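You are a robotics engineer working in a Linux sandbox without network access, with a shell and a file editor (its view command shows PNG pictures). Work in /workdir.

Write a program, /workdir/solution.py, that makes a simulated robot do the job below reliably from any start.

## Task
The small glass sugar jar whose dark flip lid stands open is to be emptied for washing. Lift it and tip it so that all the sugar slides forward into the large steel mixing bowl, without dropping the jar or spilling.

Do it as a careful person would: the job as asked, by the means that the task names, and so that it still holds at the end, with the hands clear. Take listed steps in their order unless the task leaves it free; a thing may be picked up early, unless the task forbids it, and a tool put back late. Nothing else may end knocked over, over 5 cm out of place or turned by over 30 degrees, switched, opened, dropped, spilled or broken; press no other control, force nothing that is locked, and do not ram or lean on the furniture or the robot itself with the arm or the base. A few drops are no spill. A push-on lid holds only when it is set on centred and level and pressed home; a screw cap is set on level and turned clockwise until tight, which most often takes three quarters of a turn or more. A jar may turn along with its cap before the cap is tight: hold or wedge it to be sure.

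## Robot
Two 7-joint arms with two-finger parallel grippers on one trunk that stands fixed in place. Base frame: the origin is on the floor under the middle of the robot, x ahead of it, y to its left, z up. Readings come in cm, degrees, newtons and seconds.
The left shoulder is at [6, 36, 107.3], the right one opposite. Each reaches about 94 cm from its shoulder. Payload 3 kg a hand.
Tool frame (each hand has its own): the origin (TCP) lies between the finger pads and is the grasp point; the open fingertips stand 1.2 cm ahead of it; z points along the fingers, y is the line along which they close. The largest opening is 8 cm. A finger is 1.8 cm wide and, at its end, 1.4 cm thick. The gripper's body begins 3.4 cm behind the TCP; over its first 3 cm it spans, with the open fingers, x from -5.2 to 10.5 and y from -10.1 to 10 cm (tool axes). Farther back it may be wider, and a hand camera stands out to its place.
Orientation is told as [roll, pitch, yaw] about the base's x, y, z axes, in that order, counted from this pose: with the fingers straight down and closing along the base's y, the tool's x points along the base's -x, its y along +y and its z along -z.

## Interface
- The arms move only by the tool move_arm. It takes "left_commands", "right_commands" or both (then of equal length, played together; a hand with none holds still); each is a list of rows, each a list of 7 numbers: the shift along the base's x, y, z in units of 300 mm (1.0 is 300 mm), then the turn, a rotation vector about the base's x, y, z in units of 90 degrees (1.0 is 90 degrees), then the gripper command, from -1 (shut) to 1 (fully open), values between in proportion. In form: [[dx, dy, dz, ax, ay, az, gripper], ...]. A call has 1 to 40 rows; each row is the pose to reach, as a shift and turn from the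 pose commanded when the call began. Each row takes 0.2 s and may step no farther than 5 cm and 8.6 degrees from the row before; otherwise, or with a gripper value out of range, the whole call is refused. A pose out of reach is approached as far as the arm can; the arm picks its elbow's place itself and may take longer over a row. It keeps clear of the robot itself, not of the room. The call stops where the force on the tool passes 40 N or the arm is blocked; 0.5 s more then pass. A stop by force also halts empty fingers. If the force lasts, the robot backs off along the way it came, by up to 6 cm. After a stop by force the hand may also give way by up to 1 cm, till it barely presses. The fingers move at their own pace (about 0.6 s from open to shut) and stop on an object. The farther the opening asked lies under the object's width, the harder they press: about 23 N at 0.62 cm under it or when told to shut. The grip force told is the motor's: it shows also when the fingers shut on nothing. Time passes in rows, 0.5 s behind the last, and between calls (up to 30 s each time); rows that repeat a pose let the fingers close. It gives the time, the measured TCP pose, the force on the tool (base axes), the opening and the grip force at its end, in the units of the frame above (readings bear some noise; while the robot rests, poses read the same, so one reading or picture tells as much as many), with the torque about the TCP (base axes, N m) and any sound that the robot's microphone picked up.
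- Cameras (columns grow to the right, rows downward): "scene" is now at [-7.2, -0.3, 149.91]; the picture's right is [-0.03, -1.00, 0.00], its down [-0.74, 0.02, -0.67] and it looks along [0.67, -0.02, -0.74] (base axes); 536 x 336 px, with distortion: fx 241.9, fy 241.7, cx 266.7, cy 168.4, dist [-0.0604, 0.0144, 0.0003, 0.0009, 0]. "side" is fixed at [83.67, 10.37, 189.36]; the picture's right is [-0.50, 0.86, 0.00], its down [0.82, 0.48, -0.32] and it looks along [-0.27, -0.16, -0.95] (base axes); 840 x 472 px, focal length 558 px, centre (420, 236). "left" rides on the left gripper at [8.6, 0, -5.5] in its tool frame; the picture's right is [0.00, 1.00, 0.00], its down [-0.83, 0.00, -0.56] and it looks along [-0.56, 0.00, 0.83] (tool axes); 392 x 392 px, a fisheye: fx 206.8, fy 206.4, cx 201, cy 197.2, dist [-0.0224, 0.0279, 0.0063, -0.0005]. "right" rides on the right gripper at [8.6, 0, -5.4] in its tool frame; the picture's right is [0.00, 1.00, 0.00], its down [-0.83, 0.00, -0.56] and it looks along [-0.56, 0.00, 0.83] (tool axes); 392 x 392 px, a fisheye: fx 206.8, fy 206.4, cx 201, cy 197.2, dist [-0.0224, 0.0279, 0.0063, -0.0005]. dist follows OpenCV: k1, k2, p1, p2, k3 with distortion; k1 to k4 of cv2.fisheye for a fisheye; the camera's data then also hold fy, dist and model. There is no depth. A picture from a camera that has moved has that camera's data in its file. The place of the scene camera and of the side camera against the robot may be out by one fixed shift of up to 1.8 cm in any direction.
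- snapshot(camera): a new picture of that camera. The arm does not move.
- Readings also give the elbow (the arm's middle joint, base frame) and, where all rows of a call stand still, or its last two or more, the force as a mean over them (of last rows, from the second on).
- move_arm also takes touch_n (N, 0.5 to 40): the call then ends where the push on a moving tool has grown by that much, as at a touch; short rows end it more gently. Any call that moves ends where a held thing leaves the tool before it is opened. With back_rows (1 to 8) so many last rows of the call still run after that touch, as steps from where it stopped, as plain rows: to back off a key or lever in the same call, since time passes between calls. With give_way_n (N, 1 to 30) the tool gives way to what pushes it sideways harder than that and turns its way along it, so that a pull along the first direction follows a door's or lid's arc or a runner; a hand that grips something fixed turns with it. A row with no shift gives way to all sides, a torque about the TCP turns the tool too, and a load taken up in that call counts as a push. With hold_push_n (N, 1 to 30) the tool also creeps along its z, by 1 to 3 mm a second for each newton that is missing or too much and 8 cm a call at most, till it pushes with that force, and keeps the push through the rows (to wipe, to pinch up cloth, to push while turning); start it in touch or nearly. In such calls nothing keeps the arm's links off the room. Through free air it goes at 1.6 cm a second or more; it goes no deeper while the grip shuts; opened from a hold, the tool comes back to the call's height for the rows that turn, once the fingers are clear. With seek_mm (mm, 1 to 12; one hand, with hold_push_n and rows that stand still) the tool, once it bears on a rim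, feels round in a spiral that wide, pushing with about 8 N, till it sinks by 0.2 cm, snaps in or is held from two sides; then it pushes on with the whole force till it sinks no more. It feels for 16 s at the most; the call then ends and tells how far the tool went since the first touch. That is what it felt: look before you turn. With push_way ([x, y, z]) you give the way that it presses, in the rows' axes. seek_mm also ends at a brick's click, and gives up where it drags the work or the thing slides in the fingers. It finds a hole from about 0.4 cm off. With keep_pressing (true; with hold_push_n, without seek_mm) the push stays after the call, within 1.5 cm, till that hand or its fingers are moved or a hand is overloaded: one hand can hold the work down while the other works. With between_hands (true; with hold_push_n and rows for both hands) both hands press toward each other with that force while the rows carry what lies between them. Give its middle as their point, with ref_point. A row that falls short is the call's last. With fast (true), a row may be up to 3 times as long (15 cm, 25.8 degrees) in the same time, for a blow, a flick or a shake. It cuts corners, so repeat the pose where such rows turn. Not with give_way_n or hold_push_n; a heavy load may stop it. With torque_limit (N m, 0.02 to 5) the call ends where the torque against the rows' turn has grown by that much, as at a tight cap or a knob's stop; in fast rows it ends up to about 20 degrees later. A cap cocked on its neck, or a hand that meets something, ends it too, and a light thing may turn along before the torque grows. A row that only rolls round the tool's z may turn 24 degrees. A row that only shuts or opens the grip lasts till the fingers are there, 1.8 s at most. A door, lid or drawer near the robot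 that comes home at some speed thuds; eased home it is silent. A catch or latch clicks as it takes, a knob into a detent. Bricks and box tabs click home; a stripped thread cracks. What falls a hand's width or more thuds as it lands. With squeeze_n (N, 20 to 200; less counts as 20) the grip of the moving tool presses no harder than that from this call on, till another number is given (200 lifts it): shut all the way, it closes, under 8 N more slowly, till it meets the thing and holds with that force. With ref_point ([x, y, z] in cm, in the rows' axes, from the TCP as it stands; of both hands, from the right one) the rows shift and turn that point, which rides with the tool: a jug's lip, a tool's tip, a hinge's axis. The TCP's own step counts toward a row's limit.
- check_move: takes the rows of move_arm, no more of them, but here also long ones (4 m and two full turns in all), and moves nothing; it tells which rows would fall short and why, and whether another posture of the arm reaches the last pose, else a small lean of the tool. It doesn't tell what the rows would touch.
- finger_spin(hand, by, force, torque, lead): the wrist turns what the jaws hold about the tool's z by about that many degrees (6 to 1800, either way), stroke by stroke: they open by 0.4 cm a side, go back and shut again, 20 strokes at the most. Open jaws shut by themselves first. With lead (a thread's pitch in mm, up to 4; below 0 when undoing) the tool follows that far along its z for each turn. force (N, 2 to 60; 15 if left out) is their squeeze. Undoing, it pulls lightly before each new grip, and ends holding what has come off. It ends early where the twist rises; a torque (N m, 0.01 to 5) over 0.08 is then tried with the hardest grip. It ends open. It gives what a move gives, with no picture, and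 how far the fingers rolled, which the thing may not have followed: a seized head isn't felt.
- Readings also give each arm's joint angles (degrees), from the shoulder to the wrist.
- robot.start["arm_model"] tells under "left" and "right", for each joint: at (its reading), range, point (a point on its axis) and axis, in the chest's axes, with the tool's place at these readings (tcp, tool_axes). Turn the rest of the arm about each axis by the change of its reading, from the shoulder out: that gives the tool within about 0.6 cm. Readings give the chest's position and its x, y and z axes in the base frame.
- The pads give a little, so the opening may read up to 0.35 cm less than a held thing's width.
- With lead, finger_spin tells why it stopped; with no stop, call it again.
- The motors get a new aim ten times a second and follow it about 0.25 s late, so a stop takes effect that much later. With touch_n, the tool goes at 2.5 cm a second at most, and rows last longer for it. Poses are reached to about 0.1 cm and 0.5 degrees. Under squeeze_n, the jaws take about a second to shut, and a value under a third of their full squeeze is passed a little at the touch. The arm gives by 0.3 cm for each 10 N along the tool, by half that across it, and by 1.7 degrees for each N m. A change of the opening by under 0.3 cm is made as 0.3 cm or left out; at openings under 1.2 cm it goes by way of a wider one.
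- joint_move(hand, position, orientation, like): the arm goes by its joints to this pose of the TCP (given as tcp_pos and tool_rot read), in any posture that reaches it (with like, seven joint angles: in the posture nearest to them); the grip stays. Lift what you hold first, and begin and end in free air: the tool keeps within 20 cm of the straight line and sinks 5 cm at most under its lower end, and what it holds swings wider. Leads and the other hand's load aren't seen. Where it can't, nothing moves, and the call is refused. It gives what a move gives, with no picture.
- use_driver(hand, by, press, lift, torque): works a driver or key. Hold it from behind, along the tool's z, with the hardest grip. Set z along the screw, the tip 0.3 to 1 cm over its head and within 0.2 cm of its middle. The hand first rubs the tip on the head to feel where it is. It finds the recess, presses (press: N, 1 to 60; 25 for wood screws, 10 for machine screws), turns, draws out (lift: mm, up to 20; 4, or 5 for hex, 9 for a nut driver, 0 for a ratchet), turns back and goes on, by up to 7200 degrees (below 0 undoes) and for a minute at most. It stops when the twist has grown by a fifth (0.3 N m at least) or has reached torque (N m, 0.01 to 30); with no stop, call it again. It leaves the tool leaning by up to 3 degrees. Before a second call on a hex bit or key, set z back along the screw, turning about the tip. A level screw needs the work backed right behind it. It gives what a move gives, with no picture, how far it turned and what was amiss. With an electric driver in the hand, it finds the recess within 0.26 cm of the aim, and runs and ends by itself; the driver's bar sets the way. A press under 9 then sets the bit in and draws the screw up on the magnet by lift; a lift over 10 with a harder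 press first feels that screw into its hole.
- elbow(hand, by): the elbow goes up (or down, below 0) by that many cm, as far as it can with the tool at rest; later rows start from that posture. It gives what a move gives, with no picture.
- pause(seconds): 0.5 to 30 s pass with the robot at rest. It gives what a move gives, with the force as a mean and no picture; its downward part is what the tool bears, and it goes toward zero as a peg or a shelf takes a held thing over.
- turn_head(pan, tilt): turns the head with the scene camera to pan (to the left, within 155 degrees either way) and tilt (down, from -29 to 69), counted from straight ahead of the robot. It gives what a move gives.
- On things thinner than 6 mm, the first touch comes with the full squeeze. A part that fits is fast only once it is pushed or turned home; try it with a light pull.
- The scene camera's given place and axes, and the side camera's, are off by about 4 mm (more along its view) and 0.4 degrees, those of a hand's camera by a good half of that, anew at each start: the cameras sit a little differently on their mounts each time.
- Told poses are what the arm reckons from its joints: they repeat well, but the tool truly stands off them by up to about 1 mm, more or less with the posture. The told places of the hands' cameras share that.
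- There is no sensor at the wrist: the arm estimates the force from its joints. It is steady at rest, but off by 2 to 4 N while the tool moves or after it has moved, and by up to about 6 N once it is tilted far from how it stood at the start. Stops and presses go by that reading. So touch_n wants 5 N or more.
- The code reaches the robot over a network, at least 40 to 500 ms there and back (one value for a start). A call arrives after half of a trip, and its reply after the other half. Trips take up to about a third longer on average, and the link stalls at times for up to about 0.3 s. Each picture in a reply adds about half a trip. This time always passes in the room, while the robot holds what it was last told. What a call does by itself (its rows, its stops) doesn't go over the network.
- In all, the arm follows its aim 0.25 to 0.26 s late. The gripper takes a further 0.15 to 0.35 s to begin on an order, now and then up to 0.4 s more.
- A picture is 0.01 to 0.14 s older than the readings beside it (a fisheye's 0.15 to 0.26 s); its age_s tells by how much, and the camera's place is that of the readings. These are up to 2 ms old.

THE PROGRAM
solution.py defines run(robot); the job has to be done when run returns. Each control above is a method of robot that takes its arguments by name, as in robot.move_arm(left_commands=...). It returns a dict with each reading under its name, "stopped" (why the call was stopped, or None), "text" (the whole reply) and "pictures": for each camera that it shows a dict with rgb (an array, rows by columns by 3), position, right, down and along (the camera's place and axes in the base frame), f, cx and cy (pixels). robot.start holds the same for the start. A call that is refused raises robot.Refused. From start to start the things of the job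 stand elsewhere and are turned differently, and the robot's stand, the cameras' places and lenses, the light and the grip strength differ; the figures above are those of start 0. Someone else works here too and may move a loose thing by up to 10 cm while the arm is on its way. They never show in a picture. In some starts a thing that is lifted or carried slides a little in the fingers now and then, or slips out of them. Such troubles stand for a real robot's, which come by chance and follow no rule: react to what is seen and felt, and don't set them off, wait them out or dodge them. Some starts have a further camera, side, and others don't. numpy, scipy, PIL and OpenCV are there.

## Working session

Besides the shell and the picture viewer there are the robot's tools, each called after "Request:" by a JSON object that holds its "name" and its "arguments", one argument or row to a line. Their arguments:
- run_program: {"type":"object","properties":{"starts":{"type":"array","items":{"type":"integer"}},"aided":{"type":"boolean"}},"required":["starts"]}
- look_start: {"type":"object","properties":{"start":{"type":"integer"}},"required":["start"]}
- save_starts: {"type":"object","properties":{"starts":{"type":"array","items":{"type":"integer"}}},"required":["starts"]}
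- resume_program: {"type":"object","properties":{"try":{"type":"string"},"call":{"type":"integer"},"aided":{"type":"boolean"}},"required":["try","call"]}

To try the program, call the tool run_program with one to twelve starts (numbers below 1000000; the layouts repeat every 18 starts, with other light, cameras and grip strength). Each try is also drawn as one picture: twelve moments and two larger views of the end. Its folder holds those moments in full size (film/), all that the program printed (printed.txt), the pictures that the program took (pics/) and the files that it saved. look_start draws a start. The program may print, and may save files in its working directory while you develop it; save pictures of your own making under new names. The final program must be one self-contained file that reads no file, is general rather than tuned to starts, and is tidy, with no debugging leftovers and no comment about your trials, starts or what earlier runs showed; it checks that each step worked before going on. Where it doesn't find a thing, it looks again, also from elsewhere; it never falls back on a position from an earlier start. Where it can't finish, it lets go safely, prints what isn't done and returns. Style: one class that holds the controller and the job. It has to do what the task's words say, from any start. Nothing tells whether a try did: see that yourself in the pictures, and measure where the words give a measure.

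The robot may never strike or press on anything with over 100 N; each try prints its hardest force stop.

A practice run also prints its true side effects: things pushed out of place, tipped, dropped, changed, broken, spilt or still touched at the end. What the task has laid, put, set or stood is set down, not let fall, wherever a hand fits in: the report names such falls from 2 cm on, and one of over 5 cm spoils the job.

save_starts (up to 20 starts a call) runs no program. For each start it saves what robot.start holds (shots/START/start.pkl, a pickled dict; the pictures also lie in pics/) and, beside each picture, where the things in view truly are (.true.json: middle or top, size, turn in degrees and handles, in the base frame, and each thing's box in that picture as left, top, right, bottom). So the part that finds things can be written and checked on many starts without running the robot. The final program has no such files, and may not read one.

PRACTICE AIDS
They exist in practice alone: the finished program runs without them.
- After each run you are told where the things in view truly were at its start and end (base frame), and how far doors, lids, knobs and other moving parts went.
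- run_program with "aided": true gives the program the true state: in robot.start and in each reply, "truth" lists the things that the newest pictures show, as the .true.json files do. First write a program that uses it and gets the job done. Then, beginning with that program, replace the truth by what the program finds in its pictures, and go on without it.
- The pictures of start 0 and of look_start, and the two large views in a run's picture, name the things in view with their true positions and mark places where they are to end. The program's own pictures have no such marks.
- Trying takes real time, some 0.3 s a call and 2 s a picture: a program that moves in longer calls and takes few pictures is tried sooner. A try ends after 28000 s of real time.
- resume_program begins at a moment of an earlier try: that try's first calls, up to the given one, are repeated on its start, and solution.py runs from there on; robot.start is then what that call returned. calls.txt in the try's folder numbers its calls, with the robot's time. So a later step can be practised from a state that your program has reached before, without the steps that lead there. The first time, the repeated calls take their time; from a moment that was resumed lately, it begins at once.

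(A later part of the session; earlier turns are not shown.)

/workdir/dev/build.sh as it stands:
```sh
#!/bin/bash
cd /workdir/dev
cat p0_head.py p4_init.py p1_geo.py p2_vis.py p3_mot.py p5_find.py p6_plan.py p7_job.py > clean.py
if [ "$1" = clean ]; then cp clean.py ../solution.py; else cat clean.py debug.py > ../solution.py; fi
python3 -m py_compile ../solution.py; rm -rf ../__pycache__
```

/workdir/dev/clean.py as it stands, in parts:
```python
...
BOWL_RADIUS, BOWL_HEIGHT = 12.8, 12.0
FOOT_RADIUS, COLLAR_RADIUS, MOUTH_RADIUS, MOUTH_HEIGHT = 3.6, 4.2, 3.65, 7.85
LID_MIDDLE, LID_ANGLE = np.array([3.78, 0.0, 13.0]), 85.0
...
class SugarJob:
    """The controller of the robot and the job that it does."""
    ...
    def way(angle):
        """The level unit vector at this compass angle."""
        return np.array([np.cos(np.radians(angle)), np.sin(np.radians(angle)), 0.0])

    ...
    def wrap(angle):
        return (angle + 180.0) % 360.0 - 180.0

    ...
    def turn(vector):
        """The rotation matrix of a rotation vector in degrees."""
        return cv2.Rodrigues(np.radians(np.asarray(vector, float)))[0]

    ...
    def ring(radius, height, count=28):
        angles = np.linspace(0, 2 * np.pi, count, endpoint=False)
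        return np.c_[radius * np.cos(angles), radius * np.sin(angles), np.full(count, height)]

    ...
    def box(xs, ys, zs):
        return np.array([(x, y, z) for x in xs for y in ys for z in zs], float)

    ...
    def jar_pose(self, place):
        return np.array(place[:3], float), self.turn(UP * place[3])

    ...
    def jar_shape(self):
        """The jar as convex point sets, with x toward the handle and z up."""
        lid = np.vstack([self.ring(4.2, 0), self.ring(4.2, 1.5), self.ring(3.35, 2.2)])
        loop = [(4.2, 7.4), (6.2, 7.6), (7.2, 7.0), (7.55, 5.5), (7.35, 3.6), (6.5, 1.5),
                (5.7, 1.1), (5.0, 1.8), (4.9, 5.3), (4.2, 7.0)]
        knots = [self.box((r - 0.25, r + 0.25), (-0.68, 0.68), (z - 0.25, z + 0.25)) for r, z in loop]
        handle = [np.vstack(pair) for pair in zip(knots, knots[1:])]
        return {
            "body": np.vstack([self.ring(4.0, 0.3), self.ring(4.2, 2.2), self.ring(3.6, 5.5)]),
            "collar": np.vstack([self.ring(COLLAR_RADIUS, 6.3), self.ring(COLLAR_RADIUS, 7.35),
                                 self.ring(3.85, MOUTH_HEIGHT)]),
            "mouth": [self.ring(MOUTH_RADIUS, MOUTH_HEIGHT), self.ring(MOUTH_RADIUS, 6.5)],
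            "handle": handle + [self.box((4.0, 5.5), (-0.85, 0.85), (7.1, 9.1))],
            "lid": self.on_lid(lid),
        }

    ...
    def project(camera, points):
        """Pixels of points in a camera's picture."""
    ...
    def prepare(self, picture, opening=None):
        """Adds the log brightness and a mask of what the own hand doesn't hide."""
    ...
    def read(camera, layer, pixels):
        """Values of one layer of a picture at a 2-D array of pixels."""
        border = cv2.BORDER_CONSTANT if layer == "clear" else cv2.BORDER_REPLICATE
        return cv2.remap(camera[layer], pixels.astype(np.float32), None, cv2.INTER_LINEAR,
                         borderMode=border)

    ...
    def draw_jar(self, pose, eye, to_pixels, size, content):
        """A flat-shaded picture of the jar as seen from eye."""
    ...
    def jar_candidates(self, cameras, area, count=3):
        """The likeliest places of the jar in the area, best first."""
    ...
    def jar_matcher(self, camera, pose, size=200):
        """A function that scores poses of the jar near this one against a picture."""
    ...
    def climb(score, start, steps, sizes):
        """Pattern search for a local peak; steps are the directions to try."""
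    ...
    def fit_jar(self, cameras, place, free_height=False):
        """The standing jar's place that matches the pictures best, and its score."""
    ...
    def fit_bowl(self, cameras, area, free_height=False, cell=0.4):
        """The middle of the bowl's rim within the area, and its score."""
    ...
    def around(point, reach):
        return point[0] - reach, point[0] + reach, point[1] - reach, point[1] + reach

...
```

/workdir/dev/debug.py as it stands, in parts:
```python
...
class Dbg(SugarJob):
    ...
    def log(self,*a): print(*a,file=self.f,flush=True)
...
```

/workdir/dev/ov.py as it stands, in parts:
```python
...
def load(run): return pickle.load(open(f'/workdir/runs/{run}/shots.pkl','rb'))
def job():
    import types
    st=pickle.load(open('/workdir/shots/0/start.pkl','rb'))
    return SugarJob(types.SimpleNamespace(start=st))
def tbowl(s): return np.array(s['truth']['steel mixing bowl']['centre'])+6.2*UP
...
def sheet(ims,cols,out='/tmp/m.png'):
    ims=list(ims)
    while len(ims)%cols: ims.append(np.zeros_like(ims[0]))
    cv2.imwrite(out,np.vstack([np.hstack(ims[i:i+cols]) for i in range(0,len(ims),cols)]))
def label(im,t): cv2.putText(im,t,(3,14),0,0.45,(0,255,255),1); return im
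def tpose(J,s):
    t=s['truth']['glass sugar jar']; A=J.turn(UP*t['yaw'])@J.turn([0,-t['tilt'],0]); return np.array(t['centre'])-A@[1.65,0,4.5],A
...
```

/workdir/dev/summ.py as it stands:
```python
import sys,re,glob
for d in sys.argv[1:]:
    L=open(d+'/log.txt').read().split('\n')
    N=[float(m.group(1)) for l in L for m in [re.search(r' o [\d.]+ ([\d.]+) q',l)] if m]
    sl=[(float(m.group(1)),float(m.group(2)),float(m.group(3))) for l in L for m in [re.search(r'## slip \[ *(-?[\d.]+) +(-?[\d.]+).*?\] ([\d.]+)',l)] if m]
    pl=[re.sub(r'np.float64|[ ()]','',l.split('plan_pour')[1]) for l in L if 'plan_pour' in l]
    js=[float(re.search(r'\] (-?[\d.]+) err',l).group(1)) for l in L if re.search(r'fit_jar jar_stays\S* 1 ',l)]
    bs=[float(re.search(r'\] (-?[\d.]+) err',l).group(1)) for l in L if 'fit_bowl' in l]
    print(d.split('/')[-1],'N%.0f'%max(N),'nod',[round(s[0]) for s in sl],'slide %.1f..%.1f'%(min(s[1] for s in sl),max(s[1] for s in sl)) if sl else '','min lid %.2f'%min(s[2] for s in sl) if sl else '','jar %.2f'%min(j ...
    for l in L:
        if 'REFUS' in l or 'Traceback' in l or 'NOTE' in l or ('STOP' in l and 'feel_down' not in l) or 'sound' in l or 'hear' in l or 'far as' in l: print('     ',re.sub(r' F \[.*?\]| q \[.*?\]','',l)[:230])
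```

```bash
cd /workdir/dev; python3 summ.py ../runs/011_*; echo; sed -e 's/ F \[[^]]*\]//; s/ q \[[^]]*\]//' ../runs/011_start23/log.txt | cut -c1-210 | head -120
```

```text
011_start14 N38 nod [-1, 0, 2, 5, 6, 7, 7, 6, 6] slide -0.4..-0.1 min lid 0.78 jar 0.64 bowl 0.62 pour ['35.0,3'] turns 1
011_start15 N37 nod [-2, -2, -3, -2, -2, -2, -1, -2, -2] slide -0.4..-0.2 min lid 0.80 jar 0.55 bowl 0.58 pour ['-35.0,3'] turns 0
011_start16 N33 nod [-5, -5, -5, -4, -4, -4, -4, -3, -4] slide 0.1..0.3 min lid 0.86 jar 0.65 bowl 0.54 pour ['35.0,3'] turns 0
011_start17 N28 nod [-1, 0, 10, 12, 12, 13, 13, 13, 13] slide -0.7..-0.4 min lid 0.83 jar 0.56 bowl 0.50 pour ['15.0,3'] turns 0
011_start18 N32 nod [-3, -3, -3, -2, -2, -2, -2, -2, -2] slide 0.7..0.9 min lid 0.96 jar 0.58 bowl 0.49 pour ['25.0,3'] turns 1
011_start19 N26 nod [-2, 7, 10, 11, 11, 11, 11, 11, 11] slide 0.4..0.6 min lid 0.82 jar 0.52 bowl 0.15 pour ['15.0,3'] turns 0
011_start20 N44 nod [-1, 0, 0, 0, 1, 1, 0, 1, 0] slide 0.3..0.5 min lid 0.79 jar 0.57 bowl 0.54 pour ['25.0,3'] turns 1
011_start21 N24 nod [3, 10, 15, 16, 16, 16, 17, 16, 16] slide 0.1..0.4 min lid 0.92 jar 0.61 bowl 0.56 pour ['25.0,3'] turns 1
011_start22 N25 nod [3, 14, 14, 15, 14, 14, 14, 15, 14] slide 0.0..0.3 min lid 0.76 jar 0.54 bowl 0.44 pour ['25.0,3'] turns 0
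011_start23 N31 nod [-3, -4, -3, -3, -3, -2, -3, -3, -3] slide -0.1..0.2 min lid 0.91 jar 0.61 bowl 0.46 pour ['35.0,3'] turns 7
011_start24 N30 nod [-4, -4, -4, -3, -3, -3, -3, -2, -3] slide 0.3..0.5 min lid 0.90 jar 0.57 bowl 0.53 pour ['35.0,3'] turns 0
011_start25 N30 nod [-1, 5, 10, 12, 12, 13, 13, 12, 13] slide -0.4..-0.3 min lid 0.86 jar 0.57 bowl 0.54 pour ['-25.0,3'] turns 0

   fit_bowl [77.2 18.  92.4] 0.46 err [0.2 0.  0. ]
   fit_jar survey 1 [ 81.5 -25.8  80.4 -25. ] 0.71 err(r,s,z,yaw) [-0.2 -0.4  0.4  0. ]
   fit_jar survey 1 [ 81.9 -25.7  80.4 -26. ] 0.71 err(r,s,z,yaw) [ 0.2 -0.2  0.4 -1. ]
   fit_jar survey 1 [ 83.1 -25.2  80.4 -36. ] 0.59 err(r,s,z,yaw) [  1.    0.9   0.4 -11. ]
1 5.7 joint l travel<view_from<watch_bowl [ 70.5  19.7 117.8] o 8.0 0.1 
2 6.5 move_ l travel<view_from<watch_bowl [ 70.5  19.7 117.8] o 8.0 0.0 
   fit_bowl [77.2 18.  92.4] 0.87 err [0.2 0.  0. ]
4 9.7 joint l travel<view_from<watch_bowl [ 65.7  49.5 128.1] o 8.0 0.1 
5 10.5 move_ l travel<view_from<watch_bowl [ 65.7  49.4 128.1] o 8.0 0.0 
   fit_bowl [76.5 18.  92.4] 0.72 err [-0.5  0.   0. ]
7 12.2 joint r travel<view_from<inspect_jar [ 74.9 -26.7 112.5] o 8.0 0.1 
8 13.3 move_ r travel<view_from<inspect_jar [ 76.6 -26.5 108. ] o 8.0 0.0 
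   fit_jar best_jar<inspect_jar 1 [ 81.6 -25.8  80.4 -26. ] 0.73 err(r,s,z,yaw) [-0.  -0.3  0.4 -1. ]
   fit_jar best_jar<inspect_jar 1 [ 81.6 -25.8  80.4 -91. ] 0.66 err(r,s,z,yaw) [ -0.   -0.4   0.4 -66. ]
   fit_jar best_jar<inspect_jar 1 [ 81.7 -25.8  80.4  56. ] 0.67 err(r,s,z,yaw) [ 0.  -0.3  0.4 81. ]
   fit_bowl [76.5 18.  92.4] 0.72 err [-0.5  0.   0. ]
   plan_turn (-1, array([ 76. , -20.8,  80.4]), np.float64(-81.73449584223118), array([ 15.4,  21.1,  -7.1, 104.5, -20.2,  35.5,  49.7])) 0.1s
11 16.1 move_ r travel<turn_jar [ 74.8 -26.7 112.4] o 3.04 0.0 
12 18.1 joint r travel<turn_jar [ 71.7 -27.7 112.4] o 3.04 0.1 
13 19.7 move_ r travel<turn_jar [ 75.8 -27.2 102. ] o 3.04 0.1 
   fit_jar jar_stays<turn_jar 1 [ 81.4 -25.4  80.4 -20. ] 0.70 err(r,s,z,yaw) [-0.4 -0.1  0.4  5. ]
   fit_jar jar_stays<turn_jar 2 [ 82.1 -25.6  79.5 -26. ] 0.73 err(r,s,z,yaw) [ 0.3  0.  -0.5 -1. ]
15 22.0 move_ r turn_jar [ 78.9 -28.4  90.7] o 3.04 0.1 
   fit_jar jar_stays<turn_jar 1 [ 83.  -25.5  79.5   2. ] 0.61 err(r,s,z,yaw) [ 1.1  0.5 -0.5 27. ]
17 25.1 move_ r travel<view_from<inspect_jar [ 70.8 -29.2 111.5] o 3.04 0.2 
18 27.8 joint r travel<view_from<inspect_jar [ 75.5 -26.5 111.5] o 3.04 0.0 
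19 28.9 move_ r travel<view_from<inspect_jar [ 77.2 -26.3 107.2] o 3.04 0.0 
   fit_jar best_jar<inspect_jar 1 [ 82.  -25.7  79.5 -26. ] 0.73 err(r,s,z,yaw) [ 0.2 -0.1 -0.5 -1. ]
   fit_jar best_jar<inspect_jar 1 [ 82.  -25.8  79.5 -91. ] 0.62 err(r,s,z,yaw) [  0.3  -0.2  -0.5 -66. ]
   fit_jar best_jar<inspect_jar 1 [ 82.1 -25.7  79.5  24. ] 0.65 err(r,s,z,yaw) [ 0.3 -0.1 -0.5 49. ]
   fit_bowl [76.8 17.4 91.5] 0.72 err [-0.2 -0.6 -0.9]
   plan_turn (-1, array([ 78. , -20.7,  79.5]), np.float64(-81.97610864598357), array([ 15.6,  22.2,  -7.3, 104.1, -20.2,  34.8,  50. ])) 0.1s
22 31.4 move_ r travel<turn_jar [ 75.5 -26.5 111.5] o 3.04 0.1 
23 33.4 joint r travel<turn_jar [ 72.  -27.6 111.6] o 3.04 0.1 
24 35.2 move_ r travel<turn_jar [ 76.1 -27.1 101.1] o 3.04 0.1 
   fit_jar jar_stays<turn_jar 1 [ 82.1 -25.7  79.5 -27. ] 0.74 err(r,s,z,yaw) [ 0.3 -0.1 -0.5 -2. ]
   fit_jar jar_stays<turn_jar 2 [ 81.9 -25.7  79.7 -27. ] 0.74 err(r,s,z,yaw) [ 0.2 -0.1 -0.3 -2. ]
26 37.2 move_ r turn_jar [ 78.7 -28.3  91. ] o 3.04 0.1 
   fit_jar jar_stays<turn_jar 1 [ 82.8 -25.5  79.7  -3. ] 0.66 err(r,s,z,yaw) [ 0.9  0.4 -0.3 22. ]
28 39.6 move_ r travel<view_from<inspect_jar [ 70.4 -29.2 111.6] o 3.04 0.1 
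29 41.5 joint r travel<view_from<inspect_jar [ 75.3 -26.6 111.7] o 3.04 0.1 
30 42.8 move_ r travel<view_from<inspect_jar [ 77.  -26.3 107.3] o 3.04 0.0 
   fit_jar best_jar<inspect_jar 1 [ 81.9 -25.7  79.7 -26. ] 0.74 err(r,s,z,yaw) [ 0.1 -0.2 -0.3 -1. ]
   fit_jar best_jar<inspect_jar 1 [ 81.9 -25.8  79.7 -91. ] 0.64 err(r,s,z,yaw) [  0.2  -0.2  -0.3 -66. ]
   fit_jar best_jar<inspect_jar 1 [ 81.9 -25.7  79.7  25. ] 0.67 err(r,s,z,yaw) [ 0.1 -0.2 -0.3 50. ]
   fit_bowl [76.6 17.4 91.7] 0.72 err [-0.4 -0.6 -0.7]
   plan_turn (-1, array([ 78. , -20.7,  79.7]), np.float64(-81.99317950995635), array([ 15.6,  22. ,  -7.3, 104.3, -20.2,  34.9,  50. ])) 0.1s
33 45.3 move_ r travel<turn_jar [ 75.2 -26.6 111.6] o 3.04 0.0 
34 47.2 joint r travel<turn_jar [ 71.9 -27.6 111.6] o 3.04 0.0 
35 48.9 move_ r travel<turn_jar [ 76.  -27.1 101.3] o 3.04 0.0 
   fit_jar jar_stays<turn_jar 1 [ 82.1 -25.5  79.7 -26. ] 0.75 err(r,s,z,yaw) [ 0.2  0.1 -0.3 -1. ]
   fit_jar jar_stays<turn_jar 2 [ 82.  -25.6  79.6 -26. ] 0.71 err(r,s,z,yaw) [ 0.2 -0.  -0.4 -1. ]
37 50.9 move_ r turn_jar [ 78.8 -28.2  90.9] o 3.04 0.1 
   fit_jar jar_stays<turn_jar 1 [ 83.  -25.5  79.6  11. ] 0.62 err(r,s,z,yaw) [ 1.   0.5 -0.4 36. ]
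39 53.2 move_ r travel<view_from<inspect_jar [ 70.5 -29.1 111.6] o 3.04 0.0 
40 55.2 joint r travel<view_from<inspect_jar [ 75.3 -26.5 111.6] o 3.04 0.1 
41 56.5 move_ r travel<view_from<inspect_jar [ 77.1 -26.3 107.2] o 3.04 0.0 
   fit_jar best_jar<inspect_jar 1 [ 81.9 -25.7  79.6 -26. ] 0.74 err(r,s,z,yaw) [ 0.2 -0.1 -0.4 -1. ]
   fit_jar best_jar<inspect_jar 1 [ 81.9 -25.8  79.6 -91. ] 0.63 err(r,s,z,yaw) [  0.2  -0.2  -0.4 -66. ]
   fit_jar best_jar<inspect_jar 1 [ 81.9 -25.8  79.6  25. ] 0.66 err(r,s,z,yaw) [ 0.2 -0.2 -0.4 50. ]
   fit_bowl [76.6 17.4 91.6] 0.73 err [-0.4 -0.6 -0.8]
   plan_turn (-1, array([ 78. , -20.7,  79.6]), np.float64(-81.95550449685715), array([ 15.6,  22.2,  -7.3, 104.1, -20.2,  34.9,  50. ])) 0.1s
44 58.9 move_ r travel<turn_jar [ 75.3 -26.6 111.6] o 3.04 0.1 
45 60.8 joint r travel<turn_jar [ 72.  -27.6 111.6] o 3.04 0.1 
46 62.5 move_ r travel<turn_jar [ 76.1 -27.  101.2] o 3.04 0.1 
   fit_jar jar_stays<turn_jar 1 [ 82.1 -25.5  79.6 -27. ] 0.74 err(r,s,z,yaw) [ 0.2  0.2 -0.4 -2. ]
   fit_jar jar_stays<turn_jar 2 [ 81.9 -25.6  79.7 -26. ] 0.72 err(r,s,z,yaw) [ 0.1 -0.  -0.3 -1. ]
48 64.7 move_ r turn_jar [ 78.7 -28.2  90.9] o 3.04 0.2 
   fit_jar jar_stays<turn_jar 1 [ 82.5 -25.6  79.7   7. ] 0.67 err(r,s,z,yaw) [ 0.7  0.2 -0.3 32. ]
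50 67.1 move_ r travel<view_from<inspect_jar [ 70.5 -29.1 111.7] o 3.04 0.0 
51 69.0 joint r travel<view_from<inspect_jar [ 75.2 -26.5 111.8] o 3.04 0.0 
52 70.1 move_ r travel<view_from<inspect_jar [ 77.  -26.2 107.4] o 3.04 0.1 
   fit_jar best_jar<inspect_jar 1 [ 81.9 -25.7  79.7 -26. ] 0.73 err(r,s,z,yaw) [ 0.1 -0.2 -0.3 -1. ]
   fit_jar best_jar<inspect_jar 1 [ 81.9 -25.7  79.7  28. ] 0.66 err(r,s,z,yaw) [ 0.1 -0.2 -0.3 53. ]
   fit_jar best_jar<inspect_jar 1 [ 81.9 -25.7  79.7 -91. ] 0.64 err(r,s,z,yaw) [  0.1  -0.2  -0.3 -66. ]
   fit_bowl [76.6 17.5 91.7] 0.74 err [-0.4 -0.5 -0.7]
   plan_turn (-1, array([ 76. , -20.7,  79.7]), np.float64(-81.6690875207928), array([ 15.6,  21.9,  -7.3, 104.3, -20.2,  34.9,  49.9])) 0.1s
55 72.4 move_ r travel<turn_jar [ 75.2 -26.5 111.7] o 3.04 0.1 
56 74.4 joint r travel<turn_jar [ 71.9 -27.6 111.8] o 3.04 0.1 
57 76.0 move_ r travel<turn_jar [ 76.  -27.1 101.4] o 3.04 0.0 
   fit_jar jar_stays<turn_jar 1 [ 82.  -25.5  79.7 -28. ] 0.74 err(r,s,z,yaw) [ 0.1  0.1 -0.3 -3. ]
   fit_jar jar_stays<turn_jar 2 [ 81.9 -25.6  79.7 -26. ] 0.72 err(r,s,z,yaw) [ 0.1 -0.  -0.3 -1. ]
59 78.1 move_ r turn_jar [ 78.8 -28.3  91. ] o 3.04 0.0 
   fit_jar jar_stays<turn_jar 1 [ 82.8 -25.5  79.7   7. ] 0.64 err(r,s,z,yaw) [ 0.9  0.5 -0.3 32. ]
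61 80.5 move_ r travel<view_from<inspect_jar [ 70.5 -29.1 111.6] o 3.04 0.1 
62 82.4 joint r travel<view_from<inspect_jar [ 75.2 -26.5 111.7] o 3.04 0.1 
63 83.5 move_ r travel<view_from<inspect_jar [ 77.  -26.2 107.4] o 3.04 0.2 
   fit_jar best_jar<inspect_jar 1 [ 81.9 -25.6  79.7 -27. ] 0.73 err(r,s,z,yaw) [ 0.1 -0.1 -0.3 -2. ]
   fit_jar best_jar<inspect_jar 1 [ 81.9 -25.7  79.7 -91. ] 0.64 err(r,s,z,yaw) [  0.2  -0.2  -0.3 -66. ]
   fit_jar best_jar<inspect_jar 1 [ 81.9 -25.7  79.7  80. ] 0.67 err(r,s,z,yaw) [  0.2  -0.1  -0.3 105. ]
   fit_bowl [76.6 17.5 91.7] 0.73 err [-0.4 -0.5 -0.7]
   plan_turn (-1, array([ 76. , -20.6,  79.7]), np.float64(-80.60708418015219), array([ 15.9,  22.1,  -7.4, 103.9, -20.6,  35.5,  51.4])) 0.1s
66 85.9 move_ r travel<turn_jar [ 75.2 -26.5 111.7] o 3.04 0.0 
67 87.9 joint r travel<turn_jar [ 71.8 -27.4 111.7] o 3.04 0.2 
68 89.6 move_ r travel<turn_jar [ 76.  -26.9 101.4] o 3.04 0.0 
   fit_jar jar_stays<turn_jar 1 [ 82.  -25.5  79.7 -26. ] 0.75 err(r,s,z,yaw) [ 0.2  0.  -0.3 -1. ]
   fit_jar jar_stays<turn_jar 2 [ 81.9 -25.6  79.8 -26. ] 0.74 err(r,s,z,yaw) [ 0.1 -0.1 -0.2 -1. ]
70 91.8 move_ r turn_jar [ 78.7 -28.3  91.1] o 3.04 0.1 
   fit_jar jar_stays<turn_jar 1 [ 82.3 -25.5  79.8   3. ] 0.67 err(r,s,z,yaw) [ 0.5  0.2 -0.2 28. ]
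72 94.2 move_ r travel<view_from<inspect_jar [ 70.5 -29.1 111.7] o 3.04 0.1 
73 96.1 joint r travel<view_from<inspect_jar [ 75.2 -26.6 111.8] o 3.04 0.1 
74 97.3 move_ r travel<view_from<inspect_jar [ 77.  -26.3 107.4] o 3.04 0.1 
   fit_jar best_jar<inspect_jar 1 [ 81.9 -25.7  79.8 -27. ] 0.74 err(r,s,z,yaw) [ 0.1 -0.1 -0.2 -2. ]
   fit_jar best_jar<inspect_jar 1 [ 81.9 -25.8  79.8 -91. ] 0.65 err(r,s,z,yaw) [  0.2  -0.2  -0.2 -66. ]
   fit_jar best_jar<inspect_jar 1 [ 81.9 -25.8  79.8  79. ] 0.66 err(r,s,z,yaw) [  0.2  -0.2  -0.2 104. ]
   fit_bowl [76.6 17.5 91.8] 0.75 err [-0.4 -0.5 -0.6]
   plan_turn (-1, array([ 76. , -20.7,  79.8]), np.float64(-80.63479888034078), array([ 15.8,  22. ,  -7.4, 104. , -20.6,  35.5,  51.3])) 0.1s
77 99.8 move_ r travel<turn_jar [ 75.2 -26.5 111.7] o 3.04 0.0 
78 101.8 joint r travel<turn_jar [ 71.8 -27.5 111.8] o 3.04 0.1 
79 103.4 move_ r travel<turn_jar [ 76.  -26.9 101.4] o 3.04 0.1 
   fit_jar jar_stays<turn_jar 1 [ 82.  -25.6  79.8 -27. ] 0.75 err(r,s,z,yaw) [ 0.2  0.  -0.2 -2. ]
   fit_jar jar_stays<turn_jar 2 [ 81.9 -25.7  79.9 -26. ] 0.72 err(r,s,z,yaw) [ 0.1 -0.1 -0.1 -1. ]
81 105.4 move_ r turn_jar [ 78.6 -28.3  91.3] o 3.04 0.1 
   fit_jar jar_stays<turn_jar 1 [ 82.5 -25.5  79.9 -16. ] 0.69 err(r,s,z,yaw) [ 0.7  0.3 -0.1  9. ]
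   fit_jar jar_stays<turn_jar 3 [ 81.8 -25.6  80.2 -27. ] 0.66 err(r,s,z,yaw) [ 0.1 -0.1  0.2 -2. ]
83 106.8 move_ r turn_jar [ 78.6 -28.2  91.4] o 3.04 0.0 
84 109.1 move_ r turn_jar [ 80.1 -29.1  87.9] o 3.04 0.1 
85 111.0 move_ r set_gap<turn_jar [ 80.1 -29.1  87.9] o 0.96 29.6 
86 112.2 move_ r turn_jar [ 80.1 -29.   88.6] o 0.96 29.9 
87 114.0 move_ r turn_jar [ 74.2 -24.1  88.6] o 0.96 29.8 
```

```bash
cd /workdir/dev; cat > t_moved.py <<'E'
from ov import *
import glob,sys
for d in sorted(sum((glob.glob('../runs/'+a) for a in sys.argv[1:]),[])):
    run=d.split('/')[-1]
    try: S=load(run)
    except Exception: continue
    first={}; out=[]
    for s in S:
        for n in s['seen']:
            t=s['truth'][n]
            if 'centre' not in t or n in('tomato','sugar jar lid'): continue
            c=np.array(t['centre'])
            if n=='glass sugar jar' and any(w in s['who'] for w in('holds','carry','empty')): first[n]=None; continue
            if first.get(n) is not None and np.linalg.norm(c-first[n])>0.6: out.append((n,s['n'],s['who'][:24],np.round(c-first[n],1).tolist()))
            first[n]=c
    print(run,out)
E
python3 t_moved.py '009*' '010*' '011*'
```

```text
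009_start0 [('glass sugar jar', 29, 'view_from<inspect_jar', [-8.6, -5.1, 0.0])]
009_start12 []
009_start4 []
009_start7 []
010_start1 []
010_start10 []
010_start11 []
010_start13 []
010_start2 [('glass sugar jar', 29, 'view_from<inspect_jar', [-1.7, -0.1, 0.0])]
010_start3 [('glass sugar jar', 29, 'view_from<inspect_jar', [-1.7, -8.3, 0.0])]
010_start5 [('glass sugar jar', 29, 'view_from<inspect_jar', [-6.2, 0.1, 0.0])]
010_start6 []
010_start8 [('glass sugar jar', 29, 'view_from<inspect_jar', [-3.0, -0.8, 0.0])]
010_start9 []
011_start14 [('glass sugar jar', 29, 'view_from<inspect_jar', [-2.3, -4.8, 0.0])]
011_start15 []
011_start16 []
011_start17 []
011_start18 [('glass sugar jar', 29, 'view_from<inspect_jar', [-8.7, -4.9, 0.0])]
011_start19 []
011_start20 [('glass sugar jar', 29, 'view_from<inspect_jar', [-1.7, -0.1, 0.0])]
011_start21 [('glass sugar jar', 29, 'view_from<inspect_jar', [-6.1, -7.6, 0.0])]
011_start22 []
011_start23 [('glass sugar jar', 95, 'view_from<inspect_jar', [-8.1, 4.0, 0.0])]
011_start24 []
011_start25 []
```

```bash
cd /workdir/dev; cat > t_z.py <<'E'
from ov import *
import glob,sys,re
J=job(); np.set_printoptions(precision=1,suppress=True)
R=[]
for d in sorted(sum((glob.glob('../runs/'+a) for a in sys.argv[1:]),[])):
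    run=d.split('/')[-1]; S=load(run)
    L=open(d+'/log.txt').read().split('\n')
    z0=float(re.search(r'err \[(.*)\]',L[0]).group(1).split()[2])
    bw=[s for s in S if s['who'].startswith('view_from<watch_bowl')][:2]
    cams=[J.prepare(s['cam'],s['opening']) for s in bw]; T=tbowl(bw[0]); J.counter=80
    a,_=J.fit_bowl(cams[:1],J.around(T,3),True); b,_=J.fit_bowl(cams,J.around(T,3),True)
    h=[s for s in S if 'holds_jar<take_handle' in s['who']][-1]
    print(run,'survey %.2f close %.2f both %.2f  grip z %.2f'%(z0+.2,a[2]-92,b[2]-92,h['counter']-80), (a-T)[:2],(b-T)[:2])
    R.append([z0+.2,a[2]-92,b[2]-92,h['counter']-80])
R=np.array(R); print(R.mean(0).round(2).tolist(),R.std(0).round(2).tolist(), R[:,:3].mean(1).std(),R.mean(1).std())
E
python3 t_z.py '009*' '010*' '011*'
```

```text
009_start0 survey -0.50 close -0.15 both 0.00  grip z 0.43 [-0.1  0.2] [-0.2 -0.1]
009_start12 survey -0.20 close -0.15 both 0.00  grip z 0.47 [-0.1 -0.2] [-0.1 -0.2]
009_start4 survey -0.20 close 0.10 both 0.00  grip z 0.62 [-0.2  0.2] [-0.5 -0.2]
009_start7 survey -0.20 close 0.00 both 0.25  grip z 0.36 [ 0.4 -0.2] [ 0.3 -0.2]
010_start1 survey 0.40 close 0.55 both 0.00  grip z 0.81 [-0.2  0.4] [-0.2 -0.2]
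010_start10 survey 0.00 close -0.15 both -0.15  grip z 0.13 [ 0.1 -0.5] [-0.1 -0.5]
010_start11 survey -0.20 close 0.15 both 0.55  grip z 0.23 [0.  0.1] [-0.5 -0.1]
010_start13 survey -0.50 close 0.00 both 0.00  grip z 0.52 [-0.2 -0.1] [-0.2 -0.2]
010_start2 survey -0.40 close 0.15 both 0.25  grip z 0.00 [ 0.6 -0.2] [ 0.4 -0.2]
010_start3 survey -0.40 close 0.55 both 0.15  grip z 0.87 [0.  0.2] [ 0.2 -0.5]
010_start5 survey 0.00 close 0.40 both 0.15  grip z 0.22 [0.2 0.2] [ 0.  -0.3]
010_start6 survey 0.30 close 0.65 both 0.40  grip z 0.62 [-0.1  0.3] [-0.1  0.2]
010_start8 survey -0.20 close -0.30 both -0.25  grip z -0.21 [ 0.  -0.1] [ 0.2 -0.2]
010_start9 survey -0.40 close 0.15 both 0.00  grip z 0.48 [ 0.2 -0.7] [-0.4 -0.6]
011_start14 survey 0.20 close 0.30 both 0.00  grip z 0.10 [0.  0.2] [-0.1 -0.2]
011_start15 survey -0.40 close 0.25 both 0.00  grip z 0.11 [0.2 0.2] [ 0.2 -0.2]
011_start16 survey -0.20 close 0.15 both 0.15  grip z 0.77 [-0.1 -0.2] [-0.1 -0.2]
011_start17 survey 0.30 close 0.00 both 0.00  grip z -0.27 [-0.1 -0. ] [-0.5 -0.2]
011_start18 survey -0.20 close 0.25 both 0.15  grip z 0.70 [0.2 0.2] [-0.1 -0.2]
011_start19 survey -0.80 close 0.00 both 0.00  grip z 0.72 [0.2 0.6] [-0.2  0.2]
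011_start20 survey 0.20 close -0.25 both 0.00  grip z 0.58 [ 0.3 -0.2] [-0.1 -0.2]
011_start21 survey -0.50 close 0.40 both 0.40  grip z 0.42 [-0.4  0.3] [-0.4  0.3]
011_start22 survey -0.20 close -0.30 both 0.40  grip z 0.25 [ 0.3 -0.4] [-0.2 -0.1]
011_start23 survey 0.20 close 0.00 both 0.00  grip z 0.47 [0.3 0.2] [-0.1 -0.2]
011_start24 survey -0.20 close -0.10 both -0.25  grip z 0.82 [0.4 0.1] [ 0.2 -0.4]
011_start25 survey 0.10 close 0.00 both 0.00  grip z 0.12 [-0.4  0.4] [-0.5  0.4]
[-0.15, 0.1, 0.08, 0.4] [0.29, 0.26, 0.19, 0.31] 0.16498784646332376 0.15093398238559239
```

```bash
cd /workdir/dev; nproc; cat > data.py <<'E'
from ov import *
import glob
def standing(pats=('009*','010*','011*')):
    out=[]
    for d in sorted(sum((glob.glob('../runs/'+a) for a in pats),[])):
        run=d.split('/')[-1]; S=load(run); kinds={}
        for s in S:
            w=s['who']
            if s['name']!='right' or 'glass sugar jar' not in s['seen']: continue
            if w.startswith('view_from<inspect_jar'): k='inspect'
            elif w.startswith('jar_stays'): k='pinch' if 'turn_jar' in w else 'handle'
            else: continue
            kinds[k]=kinds.get(k,0)+1
            if run=='011_start23' and 20<s['n']<70: continue
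            s['kind']=k; s['run']=run; out.append(s)
    return out
if __name__=='__main__':
    D=standing(); pickle.dump(D,open('/tmp/standing.pkl','wb')); print(len(D))
    J=job(); ims=[]
    for s in [s for s in D if s['run'] in('011_start23','011_start14')][:15]:
        J.emptied=s['emptied']; cam=J.prepare(s['cam'],s['opening']); P,A=tpose(J,s)
        pts=J.jar_points@A.T+P; o=np.clip(J.project(cam,pts),0,392); size=300
        c=(o.min(0)+o.max(0))/2; z=size/(1.15*np.ptp(o,axis=0).max()); sh=size/2-z*c
        im=cv2.warpAffine(cam['rgb'],np.c_[np.eye(2)*z,sh],(size,size),flags=cv2.INTER_CUBIC)[...,::-1]
        im=np.ascontiguousarray((255*(im/255.)**.6).astype(np.uint8))
        cv=J.draw_jar((P,A),cam['position'],lambda p:J.project(cam,p)*z+sh,(size,size),135)
        im[cv2.Canny(cv,5,10)>0]=(0,255,0); ims.append(label(im,s['kind']))
    sheet(ims,5)
E
python3 data.py
```

```text
2
142
```

View /tmp/m.png

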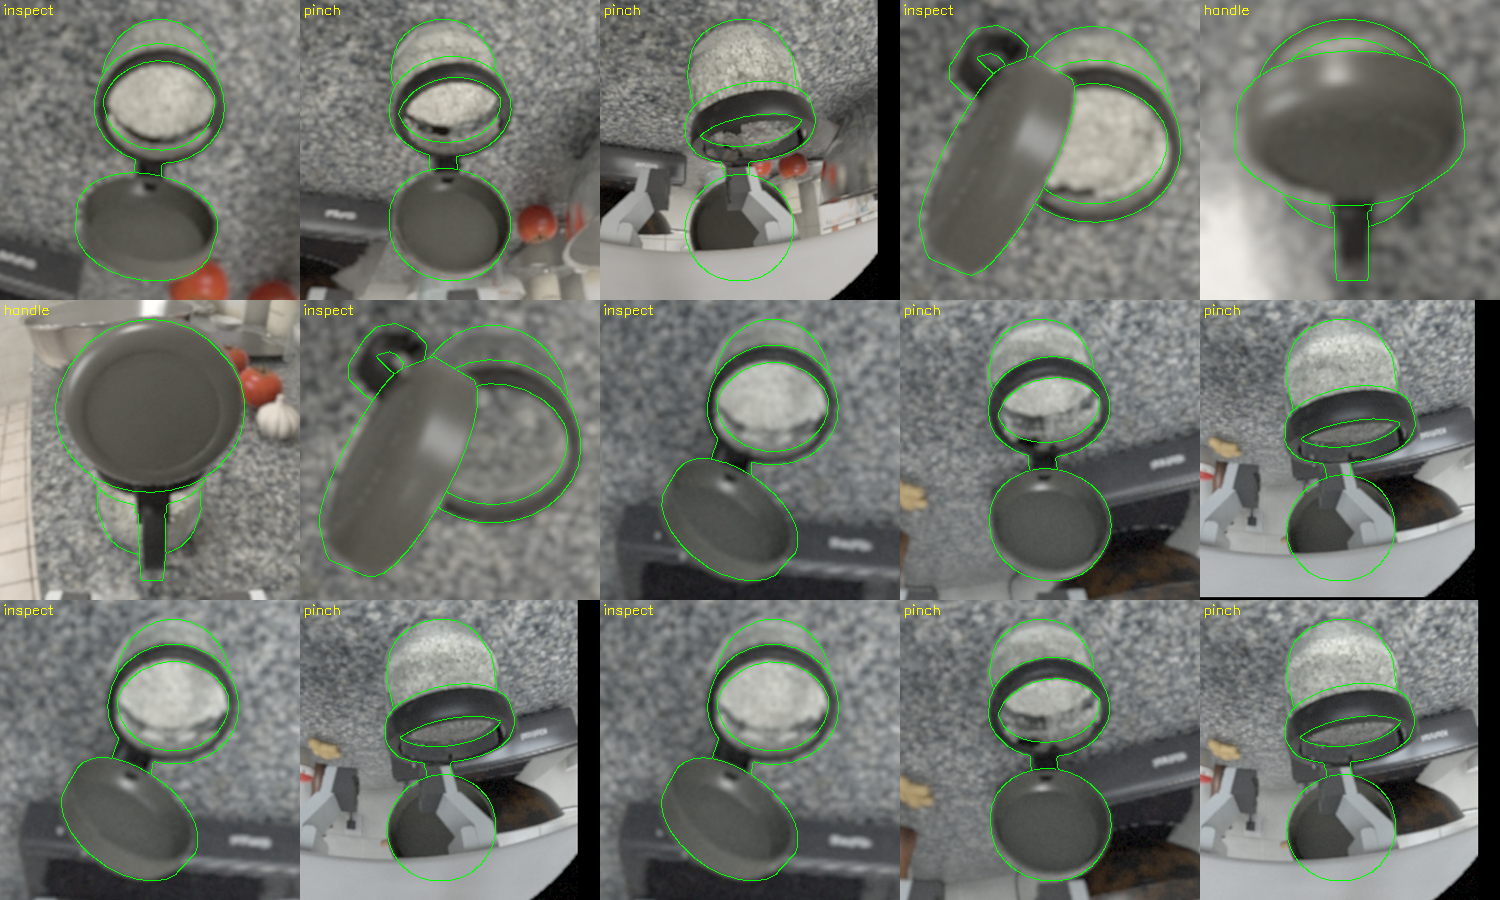

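```bash
cd /workdir/dev; cat > refit.py <<'E'
from ov import *
import clean
cv2.setNumThreads(1)
D=pickle.load(open('/tmp/standing.pkl','rb'))
P0=dict(b1r=4.0,b1z=.3,b2r=4.2,b2z=2.2,b4r=4.1,b4z=3.5,b3r=3.6,b3z=5.5,cr=4.2,cz0=6.3,cr1=4.2,cz1=7.35,ctr=3.85,ctz=7.85,mr=3.65,mz=7.85,nr=3.65,nz=6.5,
 l0r=4.2,l0h=0,l1r=4.2,l1h=1.5,l2r=3.35,l2h=2.2,lx=3.78,lz=13.0,hw=.68,ht=.25,tx=5.5,tw=.85,tz=9.1,tz0=7.1)
loop=[(4.2, 7.4), (6.2, 7.6), (7.2, 7.0), (7.55, 5.5), (7.35, 3.6), (6.5, 1.5),(5.7, 1.1), (5.0, 1.8), (4.9, 5.3), (4.2, 7.0)]
for i,(r,z) in enumerate(loop): P0['k%dr'%i]=r; P0['k%dz'%i]=z
J=job()
def setshape(p):
    lid=np.vstack([J.ring(p['l%dr'%i],p['l%dh'%i]) for i in range(3)])@J.turn([0,85,0]).T+[p['lx'],0,p['lz']]
    t,w=p['ht'],p['hw']
    kn=[J.box((p['k%dr'%i]-t,p['k%dr'%i]+t),(-w,w),(p['k%dz'%i]-t,p['k%dz'%i]+t)) for i in range(10)]
    parts=[np.vstack([J.ring(p['b%dr'%i],p['b%dz'%i]) for i in(1,2,3,4)]),np.vstack([J.ring(p['cr'],p['cz0']),J.ring(p['cr1'],p['cz1']),J.ring(p['ctr'],p['ctz'])]),J.ring(p['mr'],p['mz']),J.ring(p['nr'],p['nz']),lid]+[np.vstack(a) for a in zip(kn,kn[1:])]+[J.box((4,p['tx']),(-p['tw'],p['tw']),(p['tz0'],p['tz']))]
    J.jar_points=np.vstack(parts); J.jar_splits=np.cumsum([len(a) for a in parts])[:-1]
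setshape(P0)
runs=sorted({s['run'] for s in D}); off={r:np.zeros(3) for r in runs}
for s in D:
    s['c']=J.prepare(s['cam'],s['opening']); s['pose']=tpose(J,s); s['m']=J.jar_matcher(s['c'],s['pose']); s['B']=np.array([s['cam'][k] for k in('right','down','along')]); s['o']=np.zeros(3)
def sc(s,o,blur=1.3):
    J.emptied=s['emptied']; return s['m']((s['pose'][0]+o@s['B'],s['pose'][1]),blur)
def total(p):
    setshape(p); return np.mean([sc(s,s['o']) for s in D])-0.012*sum((p[k]-P0[k])**2 for k in p)
def align():
    for r in runs:
        S=[s for s in D if s['run']==r]
        off[r],_=J.climb(lambda o:np.mean([sc(s,o,2*1.5) for s in S])-0.02*o@o,off[r],np.eye(3),(.2,.1))
        for s in S:
            s['o'],_=J.climb(lambda o:sc(s,o)-0.3*((o-off[r])**2).sum(),off[r],np.eye(3)[:2],(.1,.05))
    O=np.array([s['o'] for s in D]); print('mean offset cam',O.mean(0).round(2),O.std(0).round(2),'jar',np.mean([s['o']@s['B']@s['pose'][1] for s in D],0).round(2),flush=True)
    m=O.mean(0)
    for s in D: s['o']=s['o']-m
p=dict(P0); print(total(p))
for step in (.2,.15,.1,.05):
    align(); best=total(p)
    for k in p:
        for sg in(step,-step):
            ok=False
            while True:
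                q=dict(p); q[k]+=sg; v=total(q)
                if v<=best+1e-5: break
                p,best,ok=q,v,True
            if ok: break
    setshape(p); print(step,best,{k:round(v,2) for k,v in p.items() if abs(v-P0[k])>.01},flush=True)
pickle.dump(p,open('/tmp/shape.pkl','wb'))
E
time timeout 570 python3 refit.py
```

```text
0.4047944351543263
mean offset cam [-0.08 -0.13  0.76] [0.15 0.28 0.33] jar [-0.22  0.05 -0.5 ]
0.2 0.6384833653881717 {'b1r': 3.8, 'cr': 4.0, 'cz1': 7.55, 'ctr': 3.65, 'ctz': 7.65, 'mr': 3.45, 'mz': 7.65, 'nr': 3.85, 'l0r': 4.0, 'l1r': 4.0, 'l2r': 2.95, 'ht': 0.05, 'tx': 5.7, 'k1z': 7.4, 'k2z': 6.8, 'k4r': 7.15, 'k5r': 6.3}
mean offset cam [-0.09 -0.1   0.32] [0.14 0.24 0.36] jar [-0.09  0.   -0.21]
0.15 0.6538045361715781 {'b1r': 3.65, 'cr': 4.0, 'cz1': 7.55, 'ctr': 3.8, 'ctz': 7.65, 'mr': 3.45, 'mz': 7.65, 'nr': 4.0, 'l0r': 4.0, 'l1r': 3.85, 'l1h': 1.65, 'l2r': 2.95, 'ht': 0.05, 'tx': 5.85, 'tz0': 6.95, 'k1r': 6.05, 'k1z': 7.4, 'k2z': 6.8, 'k4r': 7.15, 'k5r': 6.15}
mean offset cam [-0.09 -0.1   0.27] [0.14 0.24 0.34] jar [-0.06 -0.   -0.18]
0.1 0.6600662430770406 {'b1r': 3.75, 'b1z': 0.4, 'b2r': 4.1, 'b4r': 4.0, 'cr': 3.9, 'cz0': 6.2, 'cr1': 4.1, 'cz1': 7.65, 'ctr': 3.8, 'ctz': 7.75, 'mr': 3.45, 'mz': 7.75, 'nr': 4.0, 'l0r': 4.1, 'l1r': 3.75, 'l1h': 1.65, 'l2r': 2.95, 'ht': 0.05, 'tx': 5.85, 'tz0': 6.95, 'k1r': 6.15, 'k1z': 7.4, 'k2r': 7.1, 'k2z': 6.9, 'k4r': 7.15, 'k4z': 3.7, 'k5r': 6.25, 'k5z': 1.6}
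mean offset cam [-0.09 -0.1   0.21] [0.14 0.23 0.31] jar [-0.03 -0.01 -0.15]
0.05 0.6666605580345316 {'b1r': 3.7, 'b1z': 0.4, 'b2r': 4.1, 'b4r': 4.0, 'cr': 3.9, 'cz0': 6.25, 'cr1': 4.1, 'cz1': 7.65, 'ctr': 3.8, 'ctz': 7.75, 'mr': 3.45, 'mz': 7.75, 'nr': 4.0, 'l0r': 4.1, 'l1r': 3.75, 'l1h': 1.6, 'l2r': 2.95, 'l2h': 2.15, 'lz': 12.95, 'ht': -0.0, 'tx': 5.9, 'tz0': 6.95, 'k1r': 6.15, 'k1z': 7.4, 'k2r': 7.1, 'k2z': 6.9, 'k3r': 7.6, 'k4r': 7.2, 'k4z': 3.7, 'k5r': 6.2, 'k5z': 1.65, 'k6r': 5.75, 'k7r': 4.95, 'k7z': 1.85}
real	0m49.737s
user	1m36.613s
sys	0m0.427s
```

```bash
cd /workdir/dev; cp clean.py old_clean.py; python3 - <<'E'
import re
s=open('p1_geo.py').read()
a=s.index('        lid = np.vstack([self.ring(4.2, 0)'); b=s.index('            "lid": self.on_lid')
s=s[:a]+'''        lid = np.vstack([self.ring(4.1, 0), self.ring(3.8, 1.6), self.ring(2.95, 2.15)])
        loop = [(4.2, 7.4), (6.15, 7.35), (7.05, 6.85), (7.5, 5.5), (7.15, 3.7), (6.2, 1.7),
                (5.7, 1.2), (5.0, 1.85), (4.9, 5.3), (4.2, 7.0)]
        knots = [self.box((r - 0.1, r + 0.1), (-0.68, 0.68), (z - 0.1, z + 0.1)) for r, z in loop]
        handle = [np.vstack(pair) for pair in zip(knots, knots[1:])]
        return {
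            "body": np.vstack([self.ring(3.7, 0.4), self.ring(4.1, 2.2), self.ring(4.0, 3.5),
                               self.ring(3.6, 5.5)]),
            "collar": np.vstack([self.ring(3.9, 6.25), self.ring(COLLAR_RADIUS, 7.6),
                                 self.ring(3.8, MOUTH_HEIGHT)]),
            "mouth": [self.ring(MOUTH_RADIUS, MOUTH_HEIGHT), self.ring(4.0, 6.5)],
            "handle": handle + [self.box((4.0, 5.9), (-0.85, 0.85), (6.95, 9.1))],
'''+s[b:]
open('p1_geo.py','w').write(s)
s=open('p0_head.py').read()
s=s.replace('3.6, 4.2, 3.65, 7.85','3.6, 4.1, 3.45, 7.75')
open('p0_head.py','w').write(s)
E
./build.sh; cat > t_seq.py <<'E'
import sys,pickle,types,importlib,numpy as np,cv2
from ov import tpose
M=importlib.import_module(sys.argv[1]); cv2.setNumThreads(1)
J=M.SugarJob(types.SimpleNamespace(start=pickle.load(open('/workdir/shots/0/start.pkl','rb'))))
D=pickle.load(open('/tmp/standing.pkl','rb')); np.set_printoptions(precision=2,suppress=True,linewidth=200)
rng=np.random.default_rng(0); zs={r:80+rng.normal(0,.2) for r in sorted({s['run'] for s in D})}
R={}
for s in D:
    J.emptied=s['emptied']; J.counter=zs[s['run']]; cam=J.prepare(s['cam'],s['opening']); P,A=tpose(J,s); yaw=s['truth']['glass sugar jar']['yaw']
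    err=lambda p:np.r_[(p[:3]-P)@A,J.wrap(p[3]-yaw)][[0,1,3]]
    if s['kind']=='inspect':
        fits=sorted([J.fit_jar([cam],q) for q in J.jar_candidates([cam],J.around(P,13))],key=lambda f:-f[1])
        p,sc=fits[0]; cams=[cam]; i=0
        wrong=max([f[1] for f in fits if abs(err(f[0])[2])>25 or np.abs(err(f[0])[:2]).max()>2]+[0])
        R.setdefault('inspect'+('-empty' if s['emptied'] else ''),[]).append([*err(p),sc,sc-wrong])
    else:
        i+=1; q,s1=J.fit_jar([cam],p); cams.insert(0,cam); p,sc=J.fit_jar(cams,p)
        pose=J.jar_pose(p); own=J.jar_matcher(cam,pose)(pose,3.0)
        moved=[]
        for a in range(0,360,60):
            w=p+np.r_[4*J.way(a),0]; moved.append(J.fit_jar([cam],w) if 0 else J.jar_matcher(cam,J.jar_pose(w))(J.jar_pose(w),3.0))
        R.setdefault(s['kind']+str(min(i,2)),[]).append([*err(p),sc,s1,own,max(moved),*err(q)])
for k,v in R.items():
    v=np.array(v); print(k,len(v),'\n  mean',v.mean(0),'\n  min ',v.min(0),'\n  max ',v.max(0))
E
(python3 t_seq.py old_clean > /tmp/a.txt &  python3 t_seq.py clean > /tmp/b.txt; wait); cat /tmp/a.txt; echo; cat /tmp/b.txt
```

```text
inspect 39 
  mean [ 0.09  0.04 -0.13  0.71  0.15] 
  min  [-0.48 -0.71 -3.    0.56  0.03] 
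  max  [0.76 0.71 2.   0.83 0.38]
pinch1 12 
  mean [ 0.28 -0.05 -0.17  0.73  0.74  0.75  0.11  0.34 -0.01  1.75] 
  min  [-0.18 -0.26 -3.    0.67  0.66  0.68  0.04 -0.18 -0.26 -5.  ] 
  max  [ 0.76  0.41  1.    0.79  0.79  0.84  0.19  0.86  0.22 17.  ]
pinch2 11 
  mean [ 0.36 -0.01 -0.09  0.68  0.67  0.72  0.11  0.62  0.17  6.18] 
  min  [ -0.18  -0.26  -3.     0.56   0.53   0.57   0.07  -0.08  -0.27 -12.  ] 
  max  [ 0.85  0.41  2.    0.74  0.75  0.8   0.16  1.67  0.77 31.  ]
handle1 27 
  mean [-0.16  0.06 -1.15  0.5   0.63  0.53  0.09 -0.37 -0.15  0.11] 
  min  [-0.7  -0.72 -5.    0.37  0.5   0.12 -0.03 -0.9  -0.55 -2.  ] 
  max  [0.65 0.56 6.   0.66 0.75 0.73 0.18 0.07 0.15 1.  ]
handle2 27 
  mean [-0.28  0.01 -0.89  0.49  0.64  0.62  0.18 -0.63 -0.05 -0.3 ] 
  min  [-0.9  -0.5  -5.    0.32  0.56  0.29  0.1  -1.14 -0.35 -1.  ] 
  max  [0.65 0.48 4.   0.64 0.74 0.73 0.26 0.08 0.32 1.  ]
inspect-empty 26 
  mean [ 0.01  0.13 -0.58  0.66  0.23] 
  min  [-0.47 -0.71 -5.    0.51  0.13] 
  max  [0.47 0.65 5.   0.75 0.42]

inspect 39 
  mean [ 0.08 -0.05 -0.33  0.77  0.2 ] 
  min  [-0.54 -0.52 -2.    0.59  0.06] 
  max  [0.52 0.47 1.   0.85 0.48]
pinch1 12 
  mean [ 0.03 -0.15  0.25  0.74  0.75  0.77  0.1   0.09 -0.05  0.42] 
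  min  [-0.54 -0.35 -2.    0.65  0.62  0.72  0.04 -0.43 -0.26 -4.  ] 
  max  [0.53 0.21 2.   0.81 0.82 0.86 0.19 0.74 0.23 6.  ]
pinch2 11 
  mean [ 0.1  -0.11  0.45  0.67  0.63  0.71  0.1   0.45  0.13 -6.45] 
  min  [ -0.44  -0.36  -2.     0.58   0.5    0.58   0.07  -0.35  -0.31 -32.  ] 
  max  [0.56 0.21 3.   0.73 0.69 0.77 0.18 1.51 0.65 9.  ]
handle1 27 
  mean [-0.01 -0.05 -0.15  0.54  0.7   0.59  0.09 -0.2  -0.15  0.11] 
  min  [-0.47 -0.48 -3.    0.34  0.54  0.11 -0.01 -0.76 -0.46 -1.  ] 
  max  [0.49 0.33 2.   0.77 0.78 0.79 0.16 0.25 0.18 1.  ]
handle2 27 
  mean [-0.11 -0.05 -0.3   0.56  0.68  0.7   0.18 -0.18 -0.03 -0.15] 
  min  [-0.57 -0.52 -3.    0.36  0.6   0.47  0.09 -0.64 -0.33 -1.  ] 
  max  [0.26 0.15 3.   0.75 0.76 0.77 0.26 0.43 0.25 1.  ]
inspect-empty 26 
  mean [ 0.13  0.05 -0.38  0.72  0.28] 
  min  [-0.34 -0.52 -3.    0.54  0.15] 
  max  [0.58 0.4  1.   0.8  0.48]
```

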